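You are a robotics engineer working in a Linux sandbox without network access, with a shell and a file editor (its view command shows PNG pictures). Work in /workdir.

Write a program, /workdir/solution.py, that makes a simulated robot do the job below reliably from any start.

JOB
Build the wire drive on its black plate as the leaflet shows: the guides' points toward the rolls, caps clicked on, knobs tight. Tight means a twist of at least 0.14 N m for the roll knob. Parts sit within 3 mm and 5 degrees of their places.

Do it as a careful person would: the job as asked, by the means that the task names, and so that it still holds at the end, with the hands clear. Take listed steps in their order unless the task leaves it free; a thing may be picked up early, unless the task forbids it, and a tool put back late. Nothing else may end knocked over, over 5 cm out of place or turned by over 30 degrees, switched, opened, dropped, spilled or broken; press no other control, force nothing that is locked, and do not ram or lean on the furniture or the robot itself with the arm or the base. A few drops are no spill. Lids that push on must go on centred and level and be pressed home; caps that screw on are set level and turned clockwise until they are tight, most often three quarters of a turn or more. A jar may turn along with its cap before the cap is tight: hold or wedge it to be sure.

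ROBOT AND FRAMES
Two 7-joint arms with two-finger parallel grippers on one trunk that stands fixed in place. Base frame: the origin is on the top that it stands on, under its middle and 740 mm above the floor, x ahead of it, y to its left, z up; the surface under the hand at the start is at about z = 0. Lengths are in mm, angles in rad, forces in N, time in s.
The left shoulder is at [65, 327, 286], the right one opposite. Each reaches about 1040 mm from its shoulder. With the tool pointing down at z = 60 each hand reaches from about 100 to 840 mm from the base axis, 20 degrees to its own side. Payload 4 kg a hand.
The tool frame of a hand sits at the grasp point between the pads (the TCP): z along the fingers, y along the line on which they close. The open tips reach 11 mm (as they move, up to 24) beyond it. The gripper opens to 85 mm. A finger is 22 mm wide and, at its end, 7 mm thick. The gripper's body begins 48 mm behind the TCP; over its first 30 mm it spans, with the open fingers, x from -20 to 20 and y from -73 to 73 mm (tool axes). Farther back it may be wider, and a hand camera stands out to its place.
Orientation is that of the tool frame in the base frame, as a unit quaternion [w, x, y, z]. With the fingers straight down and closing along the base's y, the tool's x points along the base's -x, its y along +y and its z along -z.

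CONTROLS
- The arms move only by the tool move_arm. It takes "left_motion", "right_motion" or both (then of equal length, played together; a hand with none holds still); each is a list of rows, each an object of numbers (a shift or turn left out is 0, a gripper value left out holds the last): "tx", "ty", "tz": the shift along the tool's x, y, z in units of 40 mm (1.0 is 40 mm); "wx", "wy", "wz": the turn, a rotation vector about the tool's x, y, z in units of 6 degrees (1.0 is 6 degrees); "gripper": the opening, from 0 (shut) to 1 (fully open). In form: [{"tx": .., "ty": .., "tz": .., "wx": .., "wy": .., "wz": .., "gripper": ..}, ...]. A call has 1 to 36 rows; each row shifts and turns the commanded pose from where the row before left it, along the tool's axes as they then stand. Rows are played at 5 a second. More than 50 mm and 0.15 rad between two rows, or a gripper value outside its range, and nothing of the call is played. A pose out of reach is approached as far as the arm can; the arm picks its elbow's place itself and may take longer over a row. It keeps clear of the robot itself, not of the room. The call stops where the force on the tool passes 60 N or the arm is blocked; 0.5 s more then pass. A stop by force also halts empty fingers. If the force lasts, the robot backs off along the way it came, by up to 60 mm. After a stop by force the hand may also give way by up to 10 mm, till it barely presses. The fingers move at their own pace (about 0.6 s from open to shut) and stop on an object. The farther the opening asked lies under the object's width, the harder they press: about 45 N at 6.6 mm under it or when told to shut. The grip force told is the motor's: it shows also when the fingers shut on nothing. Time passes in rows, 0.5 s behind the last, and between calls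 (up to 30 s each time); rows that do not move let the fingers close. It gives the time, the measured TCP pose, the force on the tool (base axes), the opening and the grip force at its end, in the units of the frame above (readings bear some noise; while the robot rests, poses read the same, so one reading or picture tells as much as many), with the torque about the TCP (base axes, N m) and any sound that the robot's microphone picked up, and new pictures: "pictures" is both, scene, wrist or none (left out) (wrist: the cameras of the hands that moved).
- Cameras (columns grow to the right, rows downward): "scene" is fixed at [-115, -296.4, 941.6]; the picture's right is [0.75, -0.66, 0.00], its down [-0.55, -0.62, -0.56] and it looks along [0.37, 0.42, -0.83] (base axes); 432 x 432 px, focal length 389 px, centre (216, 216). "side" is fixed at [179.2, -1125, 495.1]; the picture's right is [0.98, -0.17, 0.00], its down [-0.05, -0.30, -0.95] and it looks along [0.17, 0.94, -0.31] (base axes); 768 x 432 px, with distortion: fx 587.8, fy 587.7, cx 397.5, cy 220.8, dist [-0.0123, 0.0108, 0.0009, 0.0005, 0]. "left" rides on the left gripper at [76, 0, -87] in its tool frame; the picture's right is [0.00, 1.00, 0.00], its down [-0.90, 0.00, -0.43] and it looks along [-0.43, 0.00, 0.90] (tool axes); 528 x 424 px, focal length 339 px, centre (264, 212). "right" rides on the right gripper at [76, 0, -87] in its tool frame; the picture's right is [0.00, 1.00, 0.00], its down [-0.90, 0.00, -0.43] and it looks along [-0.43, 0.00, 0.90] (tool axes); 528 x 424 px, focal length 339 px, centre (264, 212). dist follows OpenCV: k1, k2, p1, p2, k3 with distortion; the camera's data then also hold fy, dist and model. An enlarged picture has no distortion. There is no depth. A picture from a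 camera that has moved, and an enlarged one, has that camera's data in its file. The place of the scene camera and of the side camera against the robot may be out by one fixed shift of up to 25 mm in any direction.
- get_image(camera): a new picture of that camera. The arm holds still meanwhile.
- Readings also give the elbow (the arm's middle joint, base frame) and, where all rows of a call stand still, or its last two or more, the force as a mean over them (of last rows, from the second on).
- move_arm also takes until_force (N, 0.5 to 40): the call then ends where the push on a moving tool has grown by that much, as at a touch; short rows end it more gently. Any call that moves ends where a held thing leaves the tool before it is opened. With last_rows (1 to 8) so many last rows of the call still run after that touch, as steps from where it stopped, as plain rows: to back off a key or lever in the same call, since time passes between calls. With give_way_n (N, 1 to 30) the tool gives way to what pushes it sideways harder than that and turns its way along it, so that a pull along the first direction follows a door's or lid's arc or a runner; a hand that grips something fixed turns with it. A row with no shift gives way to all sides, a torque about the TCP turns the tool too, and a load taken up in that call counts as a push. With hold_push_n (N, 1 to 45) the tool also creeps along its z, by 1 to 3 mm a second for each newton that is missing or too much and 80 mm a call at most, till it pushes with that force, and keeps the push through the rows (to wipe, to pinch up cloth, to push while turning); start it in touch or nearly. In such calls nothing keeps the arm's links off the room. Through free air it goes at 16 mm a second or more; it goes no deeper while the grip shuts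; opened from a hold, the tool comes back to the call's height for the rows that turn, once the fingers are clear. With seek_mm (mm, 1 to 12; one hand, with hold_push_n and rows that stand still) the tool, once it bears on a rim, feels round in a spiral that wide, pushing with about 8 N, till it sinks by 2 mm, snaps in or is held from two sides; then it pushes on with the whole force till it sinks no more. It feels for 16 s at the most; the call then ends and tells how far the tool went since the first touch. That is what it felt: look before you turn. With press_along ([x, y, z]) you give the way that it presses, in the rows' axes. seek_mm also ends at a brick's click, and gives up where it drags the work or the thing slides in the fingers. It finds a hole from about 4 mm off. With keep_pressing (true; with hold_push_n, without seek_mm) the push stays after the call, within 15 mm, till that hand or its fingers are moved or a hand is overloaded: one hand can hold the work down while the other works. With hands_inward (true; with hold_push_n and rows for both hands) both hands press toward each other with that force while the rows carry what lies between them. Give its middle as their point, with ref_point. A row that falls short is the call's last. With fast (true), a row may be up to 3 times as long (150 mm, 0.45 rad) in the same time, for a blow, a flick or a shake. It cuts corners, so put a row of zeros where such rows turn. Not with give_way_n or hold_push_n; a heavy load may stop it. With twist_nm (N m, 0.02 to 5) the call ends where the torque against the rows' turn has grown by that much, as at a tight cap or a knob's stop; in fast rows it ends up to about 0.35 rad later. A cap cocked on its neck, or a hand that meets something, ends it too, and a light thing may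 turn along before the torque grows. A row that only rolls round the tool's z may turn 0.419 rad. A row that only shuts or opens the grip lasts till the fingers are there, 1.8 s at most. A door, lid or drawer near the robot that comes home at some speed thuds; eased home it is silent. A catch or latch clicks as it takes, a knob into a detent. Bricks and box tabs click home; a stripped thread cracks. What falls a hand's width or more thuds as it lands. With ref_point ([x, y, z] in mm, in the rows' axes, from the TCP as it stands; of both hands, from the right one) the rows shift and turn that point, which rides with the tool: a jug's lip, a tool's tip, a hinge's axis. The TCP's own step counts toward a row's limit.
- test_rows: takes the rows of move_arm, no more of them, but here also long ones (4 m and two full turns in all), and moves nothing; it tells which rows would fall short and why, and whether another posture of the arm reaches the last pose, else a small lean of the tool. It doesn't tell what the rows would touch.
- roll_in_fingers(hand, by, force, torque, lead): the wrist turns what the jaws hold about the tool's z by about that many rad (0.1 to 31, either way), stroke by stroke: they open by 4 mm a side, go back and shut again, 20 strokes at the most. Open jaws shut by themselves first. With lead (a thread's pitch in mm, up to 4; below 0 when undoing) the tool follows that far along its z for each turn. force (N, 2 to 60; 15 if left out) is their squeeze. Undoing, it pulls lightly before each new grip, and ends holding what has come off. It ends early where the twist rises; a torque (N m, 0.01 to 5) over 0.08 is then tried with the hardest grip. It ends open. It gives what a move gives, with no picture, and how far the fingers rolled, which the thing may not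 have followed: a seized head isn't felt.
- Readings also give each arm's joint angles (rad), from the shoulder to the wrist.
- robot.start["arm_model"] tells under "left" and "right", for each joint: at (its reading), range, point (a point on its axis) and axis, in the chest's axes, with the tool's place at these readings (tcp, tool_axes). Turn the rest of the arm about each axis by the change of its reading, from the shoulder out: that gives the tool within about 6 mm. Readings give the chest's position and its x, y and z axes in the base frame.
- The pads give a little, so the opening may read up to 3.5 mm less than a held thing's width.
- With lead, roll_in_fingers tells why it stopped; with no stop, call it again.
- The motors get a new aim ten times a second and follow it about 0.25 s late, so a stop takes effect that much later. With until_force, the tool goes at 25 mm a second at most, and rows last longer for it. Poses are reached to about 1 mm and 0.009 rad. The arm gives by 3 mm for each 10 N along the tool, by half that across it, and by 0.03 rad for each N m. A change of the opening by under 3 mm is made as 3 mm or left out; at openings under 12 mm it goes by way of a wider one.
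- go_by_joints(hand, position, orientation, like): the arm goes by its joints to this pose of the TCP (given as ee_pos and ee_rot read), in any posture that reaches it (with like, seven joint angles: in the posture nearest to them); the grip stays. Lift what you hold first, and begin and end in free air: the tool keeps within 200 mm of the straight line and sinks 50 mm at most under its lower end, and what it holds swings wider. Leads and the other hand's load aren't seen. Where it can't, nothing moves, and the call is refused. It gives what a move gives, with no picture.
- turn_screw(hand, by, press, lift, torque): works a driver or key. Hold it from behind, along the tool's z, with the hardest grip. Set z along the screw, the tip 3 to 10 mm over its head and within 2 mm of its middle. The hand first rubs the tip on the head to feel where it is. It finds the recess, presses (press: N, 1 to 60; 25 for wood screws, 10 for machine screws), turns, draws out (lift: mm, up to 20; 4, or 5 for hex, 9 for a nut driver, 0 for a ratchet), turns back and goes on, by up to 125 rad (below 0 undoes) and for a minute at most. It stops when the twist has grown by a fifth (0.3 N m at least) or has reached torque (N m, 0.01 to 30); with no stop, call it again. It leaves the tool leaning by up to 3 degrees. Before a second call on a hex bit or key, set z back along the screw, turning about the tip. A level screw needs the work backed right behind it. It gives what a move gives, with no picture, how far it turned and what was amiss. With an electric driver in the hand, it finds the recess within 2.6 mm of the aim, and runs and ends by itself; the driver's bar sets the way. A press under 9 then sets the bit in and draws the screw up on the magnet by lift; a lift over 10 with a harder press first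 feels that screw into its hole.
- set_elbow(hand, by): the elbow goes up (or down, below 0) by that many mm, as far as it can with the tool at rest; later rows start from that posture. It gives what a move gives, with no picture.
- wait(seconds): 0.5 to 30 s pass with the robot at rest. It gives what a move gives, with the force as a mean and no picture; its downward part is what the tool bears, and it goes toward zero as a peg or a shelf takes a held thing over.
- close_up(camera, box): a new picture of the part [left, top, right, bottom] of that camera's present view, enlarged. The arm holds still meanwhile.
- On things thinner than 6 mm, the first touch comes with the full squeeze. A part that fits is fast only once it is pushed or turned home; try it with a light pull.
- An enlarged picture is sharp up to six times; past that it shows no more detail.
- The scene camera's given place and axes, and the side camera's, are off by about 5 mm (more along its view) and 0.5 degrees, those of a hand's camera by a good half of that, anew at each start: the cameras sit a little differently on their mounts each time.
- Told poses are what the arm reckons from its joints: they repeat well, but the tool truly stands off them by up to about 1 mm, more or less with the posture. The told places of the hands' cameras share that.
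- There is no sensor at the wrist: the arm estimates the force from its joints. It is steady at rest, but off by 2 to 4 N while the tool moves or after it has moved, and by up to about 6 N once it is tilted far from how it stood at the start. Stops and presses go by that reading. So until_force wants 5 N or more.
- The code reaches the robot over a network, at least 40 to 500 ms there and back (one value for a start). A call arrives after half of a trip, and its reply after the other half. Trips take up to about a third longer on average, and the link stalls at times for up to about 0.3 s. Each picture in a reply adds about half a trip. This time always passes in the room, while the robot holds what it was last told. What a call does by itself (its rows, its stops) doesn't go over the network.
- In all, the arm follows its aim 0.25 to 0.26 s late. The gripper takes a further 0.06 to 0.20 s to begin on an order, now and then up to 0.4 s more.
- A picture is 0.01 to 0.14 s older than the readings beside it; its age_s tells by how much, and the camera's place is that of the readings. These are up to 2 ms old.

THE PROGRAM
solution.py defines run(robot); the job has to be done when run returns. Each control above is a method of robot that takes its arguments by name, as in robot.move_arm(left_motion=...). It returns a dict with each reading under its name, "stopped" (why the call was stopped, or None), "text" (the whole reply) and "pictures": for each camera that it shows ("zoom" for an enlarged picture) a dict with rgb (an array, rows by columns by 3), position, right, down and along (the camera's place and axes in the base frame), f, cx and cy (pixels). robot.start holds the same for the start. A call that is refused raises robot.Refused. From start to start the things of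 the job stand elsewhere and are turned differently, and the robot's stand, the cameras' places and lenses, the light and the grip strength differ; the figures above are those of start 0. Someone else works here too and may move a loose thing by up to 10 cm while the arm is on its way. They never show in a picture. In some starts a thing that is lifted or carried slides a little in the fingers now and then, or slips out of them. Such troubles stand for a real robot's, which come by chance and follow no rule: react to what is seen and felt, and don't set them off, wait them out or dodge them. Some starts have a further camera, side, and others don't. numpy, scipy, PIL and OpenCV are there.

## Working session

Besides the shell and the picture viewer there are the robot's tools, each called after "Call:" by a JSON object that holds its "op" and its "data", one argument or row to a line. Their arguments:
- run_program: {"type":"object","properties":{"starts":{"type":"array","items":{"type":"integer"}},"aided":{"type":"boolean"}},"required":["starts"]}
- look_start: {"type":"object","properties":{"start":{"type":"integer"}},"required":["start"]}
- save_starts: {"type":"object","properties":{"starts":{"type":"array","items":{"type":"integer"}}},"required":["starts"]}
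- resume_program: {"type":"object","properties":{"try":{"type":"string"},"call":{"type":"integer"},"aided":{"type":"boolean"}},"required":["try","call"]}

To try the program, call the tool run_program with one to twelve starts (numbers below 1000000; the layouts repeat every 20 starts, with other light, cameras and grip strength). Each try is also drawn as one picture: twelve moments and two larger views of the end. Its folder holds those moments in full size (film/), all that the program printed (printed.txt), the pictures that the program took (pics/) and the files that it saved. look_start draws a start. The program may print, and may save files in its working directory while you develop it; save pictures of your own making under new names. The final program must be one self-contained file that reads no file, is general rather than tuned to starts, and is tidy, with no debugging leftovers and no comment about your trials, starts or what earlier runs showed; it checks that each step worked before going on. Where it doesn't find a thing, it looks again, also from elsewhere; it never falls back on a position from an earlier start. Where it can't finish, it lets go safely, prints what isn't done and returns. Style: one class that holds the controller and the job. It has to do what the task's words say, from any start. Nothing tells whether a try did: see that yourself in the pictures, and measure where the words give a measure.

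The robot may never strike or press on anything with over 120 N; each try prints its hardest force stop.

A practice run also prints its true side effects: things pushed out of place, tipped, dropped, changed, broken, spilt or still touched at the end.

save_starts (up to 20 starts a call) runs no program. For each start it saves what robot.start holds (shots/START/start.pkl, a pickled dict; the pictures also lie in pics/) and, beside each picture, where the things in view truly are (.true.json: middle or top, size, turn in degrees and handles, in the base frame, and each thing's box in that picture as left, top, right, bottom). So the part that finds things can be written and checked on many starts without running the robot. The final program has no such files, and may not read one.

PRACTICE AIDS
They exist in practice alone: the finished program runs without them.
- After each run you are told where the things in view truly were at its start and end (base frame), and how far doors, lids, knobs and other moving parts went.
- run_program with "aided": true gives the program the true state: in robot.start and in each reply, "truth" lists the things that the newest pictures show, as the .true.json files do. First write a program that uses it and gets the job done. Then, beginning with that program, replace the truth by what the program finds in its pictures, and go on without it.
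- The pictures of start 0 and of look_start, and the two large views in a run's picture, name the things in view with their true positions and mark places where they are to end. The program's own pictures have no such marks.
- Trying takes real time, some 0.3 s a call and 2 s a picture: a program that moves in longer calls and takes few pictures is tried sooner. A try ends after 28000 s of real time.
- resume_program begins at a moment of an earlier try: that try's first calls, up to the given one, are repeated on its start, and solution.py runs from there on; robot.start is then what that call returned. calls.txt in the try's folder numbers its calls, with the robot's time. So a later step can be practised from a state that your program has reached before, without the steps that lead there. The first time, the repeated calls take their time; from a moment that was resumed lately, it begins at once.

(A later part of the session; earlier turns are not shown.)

Call:
{"op": "run_program", "data": {
  "starts": [60,61,62,63,64,65,66,67,68,69,70,71]
}}

```text
start 60: the program ran to its end; ended at 1076 s after 405 calls; force stops 0; side effects: none; picture: runs/024_start60/film.png
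truly, at the start (base frame, mm): drive gear middle [203.0, 44.0, 12.0], turned 70.0 degrees; roll gear middle [382.0, 409.0, 12.0], turned -43.0 degrees; grooved feed roll middle [422.0, -119.0, 7.0], turned 32.0 degrees; roll gear middle [280.0, 545.0, 12.0], turned 132.0 degrees; grooved feed roll middle [114.0, -76.0, 7.0], turned -138.0 degrees; roll gear middle [153.0, 138.0, 12.0], turned 49.0 degrees; plain feed roll middle [552.0, -204.0, 7.0], turned 137.0 degrees; roll gear middle [456.0, 219.0, 12.0], turned 84.0 degrees; plain feed roll middle [139.0, -216.0, 7.0], turned 78.0 degrees; inlet wire guide middle [276.0, 319.0, 21.0], turned 89.0 degrees; middle wire guide middle [555.0, 386.0, 21.0], turned 71.0 degrees; outlet wire guide middle [229.0, 142.0, 21.0], turned -172.0 degrees; roll knob middle [290.0, -129.0, 14.0], turned -48.0 degrees; roll knob middle [410.0, -314.0, 14.0], turned 60.0 degrees; axle cap middle [353.0, -86.0, 8.0], turned -173.0 degrees; axle cap middle [189.0, -41.0, 8.0], turned -24.0 degrees
truly, at the end (base frame, mm): drive gear middle [342.0, 90.0, 62.0], turned 89.0 degrees; roll gear middle [373.0, 55.0, 62.0], turned -13.0 degrees; grooved feed roll middle [374.0, 124.0, 67.0], turned 63.0 degrees; roll gear middle [414.0, 125.0, 62.0], turned 177.0 degrees; grooved feed roll middle [373.0, 55.0, 67.0], turned -63.0 degrees; roll gear middle [374.0, 125.0, 62.0], turned 94.0 degrees; plain feed roll middle [415.0, 54.0, 67.0], turned -153.0 degrees; roll gear middle [415.0, 55.0, 62.0], turned 22.0 degrees; plain feed roll middle [414.0, 125.0, 67.0], turned 138.0 degrees; inlet wire guide middle [394.0, 163.0, 71.0], turned -90.0 degrees; middle wire guide middle [394.0, 90.0, 71.0], turned 90.0 degrees; outlet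 wire guide middle [394.0, 17.0, 71.0], turned 90.0 degrees; roll knob middle [373.0, 55.0, 88.0], turned -46.0 degrees; roll knob middle [373.0, 125.0, 88.0], turned 62.0 degrees; axle cap middle [342.0, 90.0, 82.0], turned -158.0 degrees; axle cap middle [414.0, 55.0, 82.0], turned -24.0 degrees
calls 405 t 1075.5 cpu 25 troubles []

start 61: the program ran to its end; ended at 1175 s after 456 calls; force stops 0; side effects: none; picture: runs/024_start61/film.png
truly, at the start (base frame, mm): drive gear middle [375.0, 172.0, 12.0], turned -26.0 degrees; roll gear middle [156.0, 290.0, 12.0], turned 38.0 degrees; grooved feed roll middle [198.0, -281.0, 7.0], turned -40.0 degrees; roll gear middle [577.0, 263.0, 12.0], turned -74.0 degrees; grooved feed roll middle [460.0, -233.0, 7.0], turned -88.0 degrees; roll gear middle [468.0, 144.0, 12.0], turned -50.0 degrees; plain feed roll middle [510.0, -411.0, 7.0], turned -88.0 degrees; roll gear middle [165.0, -40.0, 12.0], turned -22.0 degrees; plain feed roll middle [394.0, -241.0, 7.0], turned -178.0 degrees; inlet wire guide middle [220.0, 402.0, 21.0], turned 166.0 degrees; middle wire guide middle [376.0, 397.0, 21.0], turned 77.0 degrees; outlet wire guide middle [267.0, 315.0, 21.0], turned 142.0 degrees; roll knob middle [264.0, 112.0, 14.0], turned 26.0 degrees; roll knob middle [461.0, 71.0, 14.0], turned 100.0 degrees; axle cap middle [303.0, -244.0, 8.0], turned -55.0 degrees; axle cap middle [301.0, -189.0, 8.0], turned -151.0 degrees
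truly, at the end (base frame, mm): drive gear middle [342.0, -10.0, 62.0], turned -3.0 degrees; roll gear middle [415.0, -45.0, 62.0], turned 39.0 degrees; grooved feed roll middle [374.0, -45.0, 67.0], turned 40.0 degrees; roll gear middle [415.0, 25.0, 62.0], turned -136.0 degrees; grooved feed roll middle [374.0, 26.0, 67.0], turned -89.0 degrees; roll gear middle [374.0, -45.0, 62.0], turned 2.0 degrees; plain feed roll middle [415.0, -45.0, 67.0], turned -93.0 degrees; roll gear middle [374.0, 25.0, 62.0], turned 7.0 degrees; plain feed roll middle [414.0, 26.0, 67.0], turned 178.0 degrees; inlet wire guide middle [394.0, 63.0, 71.0], turned -90.0 degrees; middle wire guide middle [394.0, -10.0, 71.0], turned 90.0 degrees; outlet wire guide middle [394.0, -83.0, 71.0], turned 90.0 degrees; roll knob middle [373.0, 25.0, 88.0], turned 29.0 degrees; roll knob middle [373.0, -45.0, 88.0], turned 100.0 degrees; axle cap middle [342.0, -10.0, 82.0], turned -54.0 degrees; axle cap middle [414.0, -45.0, 82.0], turned -91.0 degrees
Starting over with the front right gear: the fingers missed the roll gear.
calls 456 t 1175.3 cpu 28 troubles [' the fingers missed the roll gear']

start 62: the program ran to its end; ended at 1115 s after 431 calls; force stops 0; side effects: none; picture: runs/024_start62/film.png
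truly, at the start (base frame, mm): drive gear middle [502.0, 17.0, 12.0], turned -125.0 degrees; roll gear middle [166.0, -52.0, 12.0], turned 129.0 degrees; grooved feed roll middle [284.0, -251.0, 7.0], turned -17.0 degrees; roll gear middle [360.0, 258.0, 12.0], turned 102.0 degrees; grooved feed roll middle [204.0, -322.0, 7.0], turned 21.0 degrees; roll gear middle [330.0, 162.0, 12.0], turned -95.0 degrees; plain feed roll middle [514.0, -134.0, 7.0], turned -179.0 degrees; roll gear middle [510.0, 110.0, 12.0], turned 133.0 degrees; plain feed roll middle [515.0, -389.0, 7.0], turned -53.0 degrees; inlet wire guide middle [562.0, 312.0, 21.0], turned -78.0 degrees; middle wire guide middle [430.0, 93.0, 21.0], turned -171.0 degrees; outlet wire guide middle [282.0, -13.0, 21.0], turned -154.0 degrees; roll knob middle [253.0, -74.0, 14.0], turned -142.0 degrees; roll knob middle [268.0, -318.0, 14.0], turned 89.0 degrees; axle cap middle [220.0, -174.0, 8.0], turned -23.0 degrees; axle cap middle [249.0, -388.0, 8.0], turned 108.0 degrees
truly, at the end (base frame, mm): drive gear middle [342.0, -110.0, 62.0], turned -86.0 degrees; roll gear middle [373.0, -145.0, 62.0], turned 100.0 degrees; grooved feed roll middle [374.0, -74.0, 67.0], turned -18.0 degrees; roll gear middle [414.0, -74.0, 62.0], turned 104.0 degrees; grooved feed roll middle [373.0, -146.0, 67.0], turned -19.0 degrees; roll gear middle [374.0, -74.0, 62.0], turned -61.0 degrees; plain feed roll middle [414.0, -74.0, 67.0], turned -178.0 degrees; roll gear middle [415.0, -145.0, 62.0], turned 133.0 degrees; plain feed roll middle [415.0, -145.0, 67.0], turned -2.0 degrees; inlet wire guide middle [394.0, -37.0, 71.0], turned -90.0 degrees; middle wire guide middle [394.0, -110.0, 71.0], turned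 -90.0 degrees; outlet wire guide middle [394.0, -183.0, 71.0], turned 90.0 degrees; roll knob middle [374.0, -75.0, 88.0], turned -141.0 degrees; roll knob middle [374.0, -145.0, 88.0], turned 107.0 degrees; axle cap middle [415.0, -75.0, 82.0], turned -24.0 degrees; axle cap middle [342.0, -110.0, 82.0], turned 123.0 degrees
Starting over with the right plain roll: the plain roll slipped out of the fingers.
calls 431 t 1115.2 cpu 37 troubles [' the plain roll slipped out of the fingers', ' the plain roll slipped out of the fingers']

start 63: the program ran to its end; ended at 1098 s after 423 calls; force stops 0; side effects: none; picture: runs/024_start63/film.png
truly, at the start (base frame, mm): drive gear middle [282.0, 385.0, 12.0], turned -28.0 degrees; roll gear middle [127.0, 84.0, 12.0], turned -65.0 degrees; grooved feed roll middle [187.0, -85.0, 7.0], turned 138.0 degrees; roll gear middle [282.0, 293.0, 12.0], turned 175.0 degrees; grooved feed roll middle [305.0, -238.0, 7.0], turned -121.0 degrees; roll gear middle [400.0, 398.0, 12.0], turned 40.0 degrees; plain feed roll middle [396.0, -207.0, 7.0], turned 164.0 degrees; roll gear middle [289.0, 528.0, 12.0], turned 120.0 degrees; plain feed roll middle [292.0, -72.0, 7.0], turned -167.0 degrees; inlet wire guide middle [168.0, 235.0, 21.0], turned -52.0 degrees; middle wire guide middle [472.0, 511.0, 21.0], turned 92.0 degrees; outlet wire guide middle [571.0, 435.0, 21.0], turned -35.0 degrees; roll knob middle [545.0, -245.0, 14.0], turned -124.0 degrees; roll knob middle [141.0, -160.0, 14.0], turned 86.0 degrees; axle cap middle [399.0, -43.0, 8.0], turned 24.0 degrees; axle cap middle [302.0, -172.0, 8.0], turned 129.0 degrees
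truly, at the end (base frame, mm): drive gear middle [292.0, 90.0, 62.0], turned 0.0 degrees; roll gear middle [364.0, 125.0, 62.0], turned -63.0 degrees; grooved feed roll middle [324.0, 126.0, 67.0], turned -177.0 degrees; roll gear middle [364.0, 55.0, 62.0], turned 174.0 degrees; grooved feed roll middle [323.0, 55.0, 67.0], turned 1.0 degrees; roll gear middle [324.0, 125.0, 62.0], turned 27.0 degrees; plain feed roll middle [364.0, 55.0, 67.0], turned 163.0 degrees; roll gear middle [323.0, 55.0, 62.0], turned 120.0 degrees; plain feed roll middle [364.0, 125.0, 67.0], turned -152.0 degrees; inlet wire guide middle [344.0, 163.0, 71.0], turned -91.0 degrees; middle wire guide middle [344.0, 90.0, 71.0], turned 90.0 degrees; outlet wire guide middle [344.0, 17.0, 71.0], turned 90.0 degrees; roll knob middle [323.0, 125.0, 88.0], turned -121.0 degrees; roll knob middle [323.0, 55.0, 88.0], turned 134.0 degrees; axle cap middle [292.0, 90.0, 82.0], turned 38.0 degrees; axle cap middle [364.0, 125.0, 82.0], turned 130.0 degrees
calls 423 t 1098.3 cpu 25 troubles []

start 64: the program ran to its end; ended at 1086 s after 419 calls; force stops 0; side effects: none; picture: runs/024_start64/film.png
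truly, at the start (base frame, mm): drive gear middle [310.0, 277.0, 12.0], turned -169.0 degrees; roll gear middle [257.0, -164.0, 12.0], turned 165.0 degrees; grooved feed roll middle [207.0, -246.0, 7.0], turned -31.0 degrees; roll gear middle [266.0, 109.0, 12.0], turned -73.0 degrees; grooved feed roll middle [409.0, -163.0, 7.0], turned -16.0 degrees; roll gear middle [249.0, 42.0, 12.0], turned 160.0 degrees; plain feed roll middle [514.0, -339.0, 7.0], turned -150.0 degrees; roll gear middle [154.0, 302.0, 12.0], turned 78.0 degrees; plain feed roll middle [392.0, -308.0, 7.0], turned -176.0 degrees; inlet wire guide middle [327.0, 142.0, 21.0], turned 60.0 degrees; middle wire guide middle [392.0, 130.0, 21.0], turned 32.0 degrees; outlet wire guide middle [466.0, 33.0, 21.0], turned 96.0 degrees; roll knob middle [276.0, -241.0, 14.0], turned -45.0 degrees; roll knob middle [494.0, -66.0, 14.0], turned -138.0 degrees; axle cap middle [258.0, -344.0, 8.0], turned -97.0 degrees; axle cap middle [449.0, -249.0, 8.0], turned -158.0 degrees
truly, at the end (base frame, mm): drive gear middle [342.0, -10.0, 62.0], turned 180.0 degrees; roll gear middle [415.0, 25.0, 62.0], turned -165.0 degrees; grooved feed roll middle [374.0, -45.0, 67.0], turned -1.0 degrees; roll gear middle [374.0, -45.0, 62.0], turned -103.0 degrees; grooved feed roll middle [374.0, 25.0, 67.0], turned 44.0 degrees; roll gear middle [374.0, 25.0, 62.0], turned -125.0 degrees; plain feed roll middle [414.0, -44.0, 67.0], turned -148.0 degrees; roll gear middle [414.0, -45.0, 62.0], turned 95.0 degrees; plain feed roll middle [415.0, 25.0, 67.0], turned -177.0 degrees; inlet wire guide middle [394.0, 63.0, 71.0], turned -90.0 degrees; middle wire guide middle [394.0, -10.0, 71.0], turned -90.0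 degrees; outlet wire guide middle [394.0, -83.0, 71.0], turned 89.0 degrees; roll knob middle [374.0, -45.0, 88.0], turned -42.0 degrees; roll knob middle [373.0, 25.0, 88.0], turned -119.0 degrees; axle cap middle [342.0, -10.0, 82.0], turned -37.0 degrees; axle cap middle [415.0, -45.0, 82.0], turned -158.0 degrees
calls 419 t 1085.5 cpu 38 troubles []

start 65: the program ran to its end; ended at 1228 s after 434 calls; force stops 0; side effects: none; picture: runs/024_start65/film.png
truly, at the start (base frame, mm): drive gear middle [110.0, 174.0, 12.0], turned -155.0 degrees; roll gear middle [357.0, 377.0, 12.0], turned 36.0 degrees; grooved feed roll middle [192.0, -128.0, 7.0], turned 19.0 degrees; roll gear middle [360.0, 294.0, 12.0], turned 94.0 degrees; grooved feed roll middle [455.0, -99.0, 7.0], turned -49.0 degrees; roll gear middle [123.0, -38.0, 12.0], turned -91.0 degrees; plain feed roll middle [186.0, 85.0, 7.0], turned -43.0 degrees; roll gear middle [227.0, 401.0, 12.0], turned -161.0 degrees; plain feed roll middle [460.0, -311.0, 7.0], turned 34.0 degrees; inlet wire guide middle [187.0, 18.0, 21.0], turned 167.0 degrees; middle wire guide middle [572.0, 351.0, 21.0], turned 132.0 degrees; outlet wire guide middle [428.0, 251.0, 21.0], turned 82.0 degrees; roll knob middle [254.0, -272.0, 14.0], turned 94.0 degrees; roll knob middle [432.0, 95.0, 14.0], turned -106.0 degrees; axle cap middle [290.0, -175.0, 8.0], turned -57.0 degrees; axle cap middle [435.0, -192.0, 8.0], turned 18.0 degrees
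truly, at the end (base frame, mm): drive gear middle [292.0, -10.0, 62.0], turned 180.0 degrees; roll gear middle [365.0, 25.0, 62.0], turned 82.0 degrees; grooved feed roll middle [323.0, -44.0, 67.0], turned 49.0 degrees; roll gear middle [323.0, -44.0, 62.0], turned 139.0 degrees; grooved feed roll middle [324.0, 25.0, 67.0], turned -84.0 degrees; roll gear middle [324.0, 25.0, 62.0], turned -30.0 degrees; plain feed roll middle [365.0, 25.0, 67.0], turned -43.0 degrees; roll gear middle [364.0, -45.0, 62.0], turned 156.0 degrees; plain feed roll middle [364.0, -45.0, 67.0], turned 33.0 degrees; inlet wire guide middle [344.0, 63.0, 71.0], turned -90.0 degrees; middle wire guide middle [344.0, -10.0, 71.0], turned 90.0 degrees; outlet wire guide middle [344.0, -83.0, 71.0], turned 91.0 degrees; roll knob middle [324.0, -45.0, 88.0], turned 95.0 degrees; roll knob middle [323.0, 25.0, 88.0], turned -106.0 degrees; axle cap middle [364.0, 25.0, 82.0], turned -57.0 degrees; axle cap middle [365.0, -45.0, 82.0], turned 16.0 degrees
calls 434 t 1228.2 cpu 31 troubles []

start 66: the program ran to its end; ended at 1115 s after 459 calls; force stops 0; side effects: none; picture: runs/024_start66/film.png
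truly, at the start (base frame, mm): drive gear middle [287.0, 296.0, 12.0], turned 134.0 degrees; roll gear middle [142.0, 373.0, 12.0], turned 104.0 degrees; grooved feed roll middle [294.0, -361.0, 7.0], turned -108.0 degrees; roll gear middle [110.0, 58.0, 12.0], turned 19.0 degrees; grooved feed roll middle [182.0, -135.0, 7.0], turned -106.0 degrees; roll gear middle [259.0, 402.0, 12.0], turned 52.0 degrees; plain feed roll middle [136.0, -39.0, 7.0], turned 94.0 degrees; roll gear middle [410.0, 197.0, 12.0], turned -98.0 degrees; plain feed roll middle [223.0, 34.0, 7.0], turned 82.0 degrees; inlet wire guide middle [487.0, 337.0, 21.0], turned 79.0 degrees; middle wire guide middle [319.0, 187.0, 21.0], turned -52.0 degrees; outlet wire guide middle [516.0, 425.0, 21.0], turned -48.0 degrees; roll knob middle [436.0, 137.0, 14.0], turned 50.0 degrees; roll knob middle [363.0, -160.0, 14.0], turned 110.0 degrees; axle cap middle [224.0, -254.0, 8.0], turned -100.0 degrees; axle cap middle [374.0, -239.0, 8.0], turned -97.0 degrees
truly, at the end (base frame, mm): drive gear middle [292.0, 40.0, 62.0], turned 179.0 degrees; roll gear middle [364.0, 5.0, 62.0], turned 104.0 degrees; grooved feed roll middle [324.0, 5.0, 67.0], turned -64.0 degrees; roll gear middle [324.0, 75.0, 62.0], turned 18.0 degrees; grooved feed roll middle [324.0, 76.0, 67.0], turned -106.0 degrees; roll gear middle [364.0, 75.0, 62.0], turned -8.0 degrees; plain feed roll middle [364.0, 4.0, 67.0], turned 94.0 degrees; roll gear middle [324.0, 5.0, 62.0], turned -68.0 degrees; plain feed roll middle [364.0, 75.0, 67.0], turned 81.0 degrees; inlet wire guide middle [344.0, 113.0, 71.0], turned -90.0 degrees; middle wire guide middle [344.0, 40.0, 71.0], turned -90.0 degrees; outlet wire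 guide middle [344.0, -33.0, 71.0], turned 90.0 degrees; roll knob middle [323.0, 75.0, 88.0], turned 51.0 degrees; roll knob middle [323.0, 5.0, 88.0], turned 112.0 degrees; axle cap middle [292.0, 40.0, 82.0], turned -69.0 degrees; axle cap middle [364.0, 5.0, 82.0], turned -118.0 degrees
Starting over with the left cap: the fingers missed the cap.
calls 459 t 1114.9 cpu 31 troubles [' the fingers missed the cap']

start 67: the program ran to its end; ended at 1076 s after 455 calls; force stops 0; side effects: none; picture: runs/024_start67/film.png
truly, at the start (base frame, mm): drive gear middle [303.0, 230.0, 12.0], turned -67.0 degrees; roll gear middle [218.0, 206.0, 12.0], turned -78.0 degrees; grooved feed roll middle [373.0, -114.0, 7.0], turned 24.0 degrees; roll gear middle [424.0, 345.0, 12.0], turned 19.0 degrees; grooved feed roll middle [283.0, -93.0, 7.0], turned 156.0 degrees; roll gear middle [190.0, 422.0, 12.0], turned 141.0 degrees; plain feed roll middle [114.0, 38.0, 7.0], turned 1.0 degrees; roll gear middle [248.0, 334.0, 12.0], turned 133.0 degrees; plain feed roll middle [385.0, -283.0, 7.0], turned 98.0 degrees; inlet wire guide middle [141.0, 155.0, 21.0], turned -71.0 degrees; middle wire guide middle [183.0, 348.0, 21.0], turned -90.0 degrees; outlet wire guide middle [408.0, 72.0, 21.0], turned 74.0 degrees; roll knob middle [169.0, -135.0, 14.0], turned 50.0 degrees; roll knob middle [88.0, -56.0, 14.0], turned -128.0 degrees; axle cap middle [284.0, -158.0, 8.0], turned -168.0 degrees; axle cap middle [346.0, -402.0, 8.0], turned 55.0 degrees
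truly, at the end (base frame, mm): drive gear middle [242.0, 40.0, 62.0], turned -88.0 degrees; roll gear middle [273.0, 5.0, 62.0], turned -77.0 degrees; grooved feed roll middle [274.0, 75.0, 67.0], turned -5.0 degrees; roll gear middle [273.0, 75.0, 62.0], turned 19.0 degrees; grooved feed roll middle [273.0, 5.0, 67.0], turned -144.0 degrees; roll gear middle [314.0, 5.0, 62.0], turned -160.0 degrees; plain feed roll middle [314.0, 5.0, 67.0], turned -13.0 degrees; roll gear middle [315.0, 75.0, 62.0], turned 151.0 degrees; plain feed roll middle [315.0, 75.0, 67.0], turned 116.0 degrees; inlet wire guide middle [294.0, 113.0, 71.0], turned -90.0 degrees; middle wire guide middle [294.0, 40.0, 71.0], turned -90.0 degrees; outlet wire guide middle [294.0, -33.0, 71.0], turned 90.0 degrees; roll knob middle [273.0, 75.0, 88.0], turned 51.0 degrees; roll knob middle [273.0, 5.0, 88.0], turned -127.0 degrees; axle cap middle [314.0, 5.0, 82.0], turned -108.0 degrees; axle cap middle [314.0, 75.0, 82.0], turned 54.0 degrees
Starting over with the drive gear: the fingers missed the drive gear.
calls 455 t 1075.8 cpu 34 troubles [' the fingers missed the drive gear']

start 68: the program ran to its end; ended at 1140 s after 440 calls; force stops 0; side effects: none; picture: runs/024_start68/film.png
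truly, at the start (base frame, mm): drive gear middle [552.0, 403.0, 12.0], turned 139.0 degrees; roll gear middle [450.0, 232.0, 12.0], turned -105.0 degrees; grooved feed roll middle [261.0, -25.0, 7.0], turned 98.0 degrees; roll gear middle [224.0, 128.0, 12.0], turned -45.0 degrees; grooved feed roll middle [473.0, -294.0, 7.0], turned -89.0 degrees; roll gear middle [322.0, 483.0, 12.0], turned 19.0 degrees; plain feed roll middle [481.0, -182.0, 7.0], turned 75.0 degrees; roll gear middle [624.0, 519.0, 12.0], turned 58.0 degrees; plain feed roll middle [185.0, -87.0, 7.0], turned 81.0 degrees; inlet wire guide middle [325.0, 311.0, 21.0], turned -22.0 degrees; middle wire guide middle [306.0, 252.0, 21.0], turned -100.0 degrees; outlet wire guide middle [160.0, 391.0, 21.0], turned -48.0 degrees; roll knob middle [485.0, 140.0, 14.0], turned -131.0 degrees; roll knob middle [426.0, -357.0, 14.0], turned 151.0 degrees; axle cap middle [346.0, -348.0, 8.0], turned -8.0 degrees; axle cap middle [513.0, 41.0, 8.0], turned 34.0 degrees
truly, at the end (base frame, mm): drive gear middle [342.0, 90.0, 62.0], turned 180.0 degrees; roll gear middle [374.0, 55.0, 62.0], turned -74.0 degrees; grooved feed roll middle [374.0, 125.0, 67.0], turned 128.0 degrees; roll gear middle [415.0, 125.0, 62.0], turned -29.0 degrees; grooved feed roll middle [374.0, 55.0, 67.0], turned -105.0 degrees; roll gear middle [374.0, 125.0, 62.0], turned -27.0 degrees; plain feed roll middle [414.0, 56.0, 67.0], turned 136.0 degrees; roll gear middle [414.0, 55.0, 62.0], turned 14.0 degrees; plain feed roll middle [415.0, 126.0, 67.0], turned 97.0 degrees; inlet wire guide middle [394.0, 163.0, 71.0], turned -90.0 degrees; middle wire guide middle [394.0, 90.0, 71.0], turned -90.0 degrees; outlet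 wire guide middle [394.0, 17.0, 71.0], turned 91.0 degrees; roll knob middle [373.0, 55.0, 88.0], turned -126.0 degrees; roll knob middle [373.0, 125.0, 88.0], turned 155.0 degrees; axle cap middle [342.0, 90.0, 82.0], turned -9.0 degrees; axle cap middle [414.0, 55.0, 82.0], turned 34.0 degrees
Starting over with the left grooved roll: the grooved roll slipped out of the fingers.
calls 440 t 1140.5 cpu 29 troubles [' the grooved roll slipped out of the fingers']

start 69: the program ran to its end; ended at 1118 s after 453 calls; force stops 0; side effects: none; picture: runs/024_start69/film.png
truly, at the start (base frame, mm): drive gear middle [298.0, 284.0, 12.0], turned 66.0 degrees; roll gear middle [266.0, -218.0, 12.0], turned 151.0 degrees; grooved feed roll middle [292.0, -300.0, 7.0], turned -98.0 degrees; roll gear middle [227.0, 255.0, 12.0], turned 4.0 degrees; grooved feed roll middle [516.0, -34.0, 7.0], turned 113.0 degrees; roll gear middle [621.0, 302.0, 12.0], turned -140.0 degrees; plain feed roll middle [232.0, -47.0, 7.0], turned -147.0 degrees; roll gear middle [275.0, 76.0, 12.0], turned 38.0 degrees; plain feed roll middle [513.0, -384.0, 7.0], turned -77.0 degrees; inlet wire guide middle [211.0, 110.0, 21.0], turned 122.0 degrees; middle wire guide middle [466.0, 342.0, 21.0], turned -174.0 degrees; outlet wire guide middle [147.0, 345.0, 21.0], turned -90.0 degrees; roll knob middle [379.0, -223.0, 14.0], turned -165.0 degrees; roll knob middle [313.0, -137.0, 14.0], turned 55.0 degrees; axle cap middle [206.0, -386.0, 8.0], turned 129.0 degrees; axle cap middle [455.0, -245.0, 8.0], turned -106.0 degrees
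truly, at the end (base frame, mm): drive gear middle [342.0, -9.0, 62.0], turned 90.0 degrees; roll gear middle [415.0, -45.0, 62.0], turned 151.0 degrees; grooved feed roll middle [374.0, -46.0, 67.0], turned -172.0 degrees; roll gear middle [373.0, 26.0, 62.0], turned 36.0 degrees; grooved feed roll middle [373.0, 26.0, 67.0], turned 130.0 degrees; roll gear middle [415.0, 26.0, 62.0], turned -169.0 degrees; plain feed roll middle [415.0, 26.0, 67.0], turned -147.0 degrees; roll gear middle [374.0, -45.0, 62.0], turned 23.0 degrees; plain feed roll middle [415.0, -45.0, 67.0], turned 11.0 degrees; inlet wire guide middle [394.0, 63.0, 71.0], turned -90.0 degrees; middle wire guide middle [394.0, -10.0, 71.0], turned -90.0 degrees; outlet wire guide middle [394.0, -82.0, 71.0], turned 90.0 degrees; roll knob middle [374.0, -45.0, 88.0], turned -116.0 degrees; roll knob middle [373.0, 25.0, 88.0], turned 56.0 degrees; axle cap middle [342.0, -10.0, 82.0], turned 113.0 degrees; axle cap middle [414.0, 25.0, 82.0], turned -114.0 degrees
Starting over with the left cap: the fingers missed the cap.
calls 453 t 1118.3 cpu 27 troubles [' the fingers missed the cap']

start 70: the program ran to its end; ended at 1054 s after 427 calls; force stops 0; side effects: none; picture: runs/024_start70/film.png
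truly, at the start (base frame, mm): drive gear middle [343.0, 213.0, 12.0], turned -113.0 degrees; roll gear middle [171.0, 84.0, 12.0], turned -29.0 degrees; grooved feed roll middle [145.0, 7.0, 7.0], turned -77.0 degrees; roll gear middle [421.0, 283.0, 12.0], turned 176.0 degrees; grooved feed roll middle [233.0, -432.0, 7.0], turned 98.0 degrees; roll gear middle [422.0, 82.0, 12.0], turned -84.0 degrees; plain feed roll middle [153.0, -117.0, 7.0], turned -102.0 degrees; roll gear middle [265.0, 149.0, 12.0], turned -48.0 degrees; plain feed roll middle [52.0, -110.0, 7.0], turned -159.0 degrees; inlet wire guide middle [288.0, 285.0, 21.0], turned 141.0 degrees; middle wire guide middle [233.0, 367.0, 21.0], turned -31.0 degrees; outlet wire guide middle [161.0, 170.0, 21.0], turned -172.0 degrees; roll knob middle [408.0, -459.0, 14.0], turned 65.0 degrees; roll knob middle [204.0, 8.0, 14.0], turned 87.0 degrees; axle cap middle [251.0, -178.0, 8.0], turned 68.0 degrees; axle cap middle [164.0, -189.0, 8.0], turned -5.0 degrees
truly, at the end (base frame, mm): drive gear middle [292.0, -10.0, 62.0], turned -90.0 degrees; roll gear middle [324.0, -45.0, 62.0], turned -58.0 degrees; grooved feed roll middle [324.0, 25.0, 67.0], turned -47.0 degrees; roll gear middle [364.0, 25.0, 62.0], turned 146.0 degrees; grooved feed roll middle [324.0, -46.0, 67.0], turned 141.0 degrees; roll gear middle [365.0, -45.0, 62.0], turned -84.0 degrees; plain feed roll middle [364.0, 26.0, 67.0], turned -102.0 degrees; roll gear middle [324.0, 25.0, 62.0], turned -18.0 degrees; plain feed roll middle [365.0, -45.0, 67.0], turned -158.0 degrees; inlet wire guide middle [344.0, 63.0, 71.0], turned -90.0 degrees; middle wire guide middle [344.0, -10.0, 71.0], turned -90.0 degrees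; outlet wire guide middle [344.0, -83.0, 71.0], turned 90.0 degrees; roll knob middle [324.0, -45.0, 88.0], turned 142.0 degrees; roll knob middle [323.0, 25.0, 88.0], turned 87.0 degrees; axle cap middle [292.0, -10.0, 82.0], turned 68.0 degrees; axle cap middle [365.0, -45.0, 82.0], turned 70.0 degrees
calls 427 t 1054.4 cpu 35 troubles []

start 71: the program ran to its end; ended at 1175 s after 425 calls; force stops 0; side effects: none; picture: runs/024_start71/film.png
truly, at the start (base frame, mm): drive gear middle [459.0, 328.0, 12.0], turned -76.0 degrees; roll gear middle [490.0, 34.0, 12.0], turned 16.0 degrees; grooved feed roll middle [306.0, -175.0, 7.0], turned 8.0 degrees; roll gear middle [475.0, 436.0, 12.0], turned -79.0 degrees; grooved feed roll middle [515.0, -242.0, 7.0], turned 21.0 degrees; roll gear middle [361.0, 377.0, 12.0], turned 72.0 degrees; plain feed roll middle [386.0, -219.0, 7.0], turned 81.0 degrees; roll gear middle [362.0, 158.0, 12.0], turned 43.0 degrees; plain feed roll middle [283.0, -368.0, 7.0], turned 134.0 degrees; inlet wire guide middle [207.0, 242.0, 21.0], turned 136.0 degrees; middle wire guide middle [223.0, 83.0, 21.0], turned -139.0 degrees; outlet wire guide middle [91.0, 198.0, 21.0], turned -28.0 degrees; roll knob middle [506.0, -331.0, 14.0], turned -46.0 degrees; roll knob middle [442.0, -223.0, 14.0], turned 3.0 degrees; axle cap middle [382.0, -420.0, 8.0], turned 170.0 degrees; axle cap middle [451.0, -381.0, 8.0], turned -36.0 degrees
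truly, at the end (base frame, mm): drive gear middle [342.0, -10.0, 62.0], turned -89.0 degrees; roll gear middle [415.0, -45.0, 62.0], turned 1.0 degrees; grooved feed roll middle [373.0, 25.0, 67.0], turned 22.0 degrees; roll gear middle [373.0, -44.0, 62.0], turned -64.0 degrees; grooved feed roll middle [373.0, -44.0, 67.0], turned 95.0 degrees; roll gear middle [414.0, 25.0, 62.0], turned 116.0 degrees; plain feed roll middle [414.0, 24.0, 67.0], turned 82.0 degrees; roll gear middle [374.0, 25.0, 62.0], turned 43.0 degrees; plain feed roll middle [415.0, -45.0, 67.0], turned -177.0 degrees; inlet wire guide middle [394.0, 64.0, 71.0], turned -90.0 degrees; middle wire guide middle [394.0, -9.0, 71.0], turned 90.0 degrees; outlet wire guide middle [394.0, -83.0, 71.0], turned 90.0 degrees; roll knob middle [374.0, -45.0, 88.0], turned -72.0 degrees; roll knob middle [373.0, 25.0, 88.0], turned 9.0 degrees; axle cap middle [414.0, 25.0, 82.0], turned 169.0 degrees; axle cap middle [415.0, -45.0, 82.0], turned -37.0 degrees
Starting over with the front right gear: the roll gear slipped out of the fingers.
calls 425 t 1174.5 cpu 28 troubles [' the roll gear slipped out of the fingers']
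```

```bash
cd /workdir && for s in 60 61 62 63 64 65 66 67 68 69 70 71; do echo "start $s: snaps $(grep -c "= \[True.*snap" runs/024_start$s/log.txt) ; rock $(grep -c ROCK runs/024_start$s/log.txt); seek $(grep -c seek_mm runs/024_start$s/log.txt); $(grep -A1 -h 'TEXT' runs/024_start$s/log.txt | grep -o 'twist[^,]*' | head -4 | tr '\n' ';')"; done; grep -h -B1 -A3 "> roll" runs/024_start60/log.txt | cut -c1-420 | head -30
```

```text
start 60: snaps 3 ; rock 1; seek 5; twist at the wrist rose to the torque asked for';twist at the wrist rose to the torque asked for];twist at the wrist rose to the torque asked for';twist at the wrist rose to the torque asked for];
start 61: snaps 3 ; rock 2; seek 5; twist at the wrist rose to the torque asked for';twist at the wrist rose to the torque asked for];twist at the wrist rose to the torque asked for';twist at the wrist rose to the torque asked for];
start 62: snaps 3 ; rock 1; seek 4; twist at the wrist rose to the torque asked for';twist at the wrist rose to the torque asked for];twist at the wrist rose to the torque asked for';twist at the wrist rose to the torque asked for];
start 63: snaps 3 ; rock 0; seek 5; twist at the wrist rose to the torque asked for';twist at the wrist rose to the torque asked for];twist at the wrist rose to the torque asked for';twist at the wrist rose to the torque asked for];
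start 64: snaps 3 ; rock 1; seek 2; twist at the wrist rose to the torque asked for';twist at the wrist rose to the torque asked for];twist at the wrist rose to the torque asked for';twist at the wrist rose to the torque asked for];
start 65: snaps 3 ; rock 0; seek 3; twist at the wrist rose to the torque asked for';twist at the wrist rose to the torque asked for];twist at the wrist rose to the torque asked for';twist at the wrist rose to the torque asked for];
start 66: snaps 3 ; rock 0; seek 6; twist at the wrist rose to the torque asked for';twist at the wrist rose to the torque asked for];twist at the wrist rose to the torque asked for';twist at the wrist rose to the torque asked for];
start 67: snaps 3 ; rock 0; seek 5; twist at the wrist rose to the torque asked for';twist at the wrist rose to the torque asked for];twist at the wrist rose to the torque asked for';twist at the wrist rose to the torque asked for];
start 68: snaps 3 ; rock 1; seek 4; twist at the wrist rose to the torque asked for';twist at the wrist rose to the torque asked for];twist at the wrist rose to the torque asked for';twist at the wrist rose to the torque asked for];
start 69: snaps 3 ; rock 1; seek 2; twist at the wrist rose to the torque asked for';twist at the wrist rose to the torque asked for];twist at the wrist rose to the torque asked for';twist at the wrist rose to the torque asked for];
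start 70: snaps 3 ; rock 0; seek 2; twist at the wrist rose to the torque asked for';twist at the wrist rose to the torque asked for];twist at the wrist rose to the torque asked for';twist at the wrist rose to the torque asked for];
start 71: snaps 3 ; rock 1; seek 6; twist at the wrist rose to the torque asked for';twist at the wrist rose to the torque asked for];twist at the wrist rose to the torque asked for';twist at the wrist rose to the torque asked for];
 377  675.3       ROLL 1
 378  735.7         > roll r 0 {'by': 25, 'torque': 0.22, 'lead': 1.0} [373.8 125.0 119.7] F [0.0 0.9 0.1] w 37.2 j 1.3 0.8 0.6 1.4 -0.5 1.1 -3.0 {'fingers rolled': 14.137, 'strokes': 6}
 378  735.7           TEXT [t: 735.7 fingers rolled: 14.137 strokes: 6]
 379  806.8         > roll r 0 {'by': 25, 'torque': 0.22, 'lead': 1.0} [373.8 125.3 118.6] F [-0.7 0.6 -0.5] w 37.2 j 1.3 0.8 0.6 1.4 -0.5 1.1 -3.0 {'fingers rolled': 15.708, 'strokes': 6}
 379  806.8           TEXT [t: 806.8 fingers rolled: 15.708 strokes: 6]
 380  858.0         > roll r 0 {'by': 25, 'torque': 0.22, 'lead': 1.0} [373.5 124.9 117.5] F [1.2 -0.1 -0.2] w 37.2 j 0.9 0.7 -0.1 1.4 0.0 1.0 -0.7 {'stopped': 'the twist at the wrist rose to the torque asked for', 'fingers rolled': 7.418, 'strokes': 5}
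 380  858.0           TEXT [t: 858.0 fingers rolled: 7.418 strokes: 5 stopped: the twist at the wrist rose to the torque asked for]
 380  858.0         = 5.93
 381  859.0     > move r 1  [373.5 124.9 117.5] F [1.2 0.0 -0.2] w 32.3 j 0.9 0.7 -0.1 1.4 0.0 1.0 -0.7 
--
 398  888.5       ROLL 1
 399  950.5         > roll r 0 {'by': 25, 'torque': 0.22, 'lead': 1.0} [372.6 54.9 118.6] F [0.1 0.1 0.5] w 37.7 j 1.4 0.8 0.9 1.7 -0.6 1.0 -3.1 {'fingers rolled': 15.533, 'strokes': 6}
 399  950.5           TEXT [t: 950.5 fingers rolled: 15.533 strokes: 6]
 400 1022.2         > roll r 0 {'by': 25, 'torque': 0.22, 'lead': 1.0} [373.6 55.8 116.4] F [0.3 -0.8 -0.7] w 37.2 j 1.4 0.8 0.9 1.6 -0.7 1.0 -3.1 {'fingers rolled': 15.708, 'strokes': 6}
 400 1022.2           TEXT [t: 1022.2 fingers rolled: 15.708 strokes: 6]
 401 1061.6         > roll r 0 {'by': 25, 'torque': 0.22, 'lead': 1.0} [372.9 55.5 115.2] F [0.2 0.1 -0.1] w 37.2 j 1.2 0.7 0.5 1.6 -0.4 0.9 -2.2 {'stopped': 'the twist at the wrist rose to the torque asked for', 'fingers rolled': 5.62, 'strokes': 4}
 401 1061.6           TEXT [t: 1061.6 fingers rolled: 5.62 strokes: 4 stopped: the twist at the wrist rose to the torque asked for]
 401 1061.6         = 5.87
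 402 1062.6     > move r 1  [372.9 55.5 115.2] F [0.2 0.1 -0.1] w 33.2 j 1.2 0.7 0.5 1.6 -0.4 0.9 -2.2 
```

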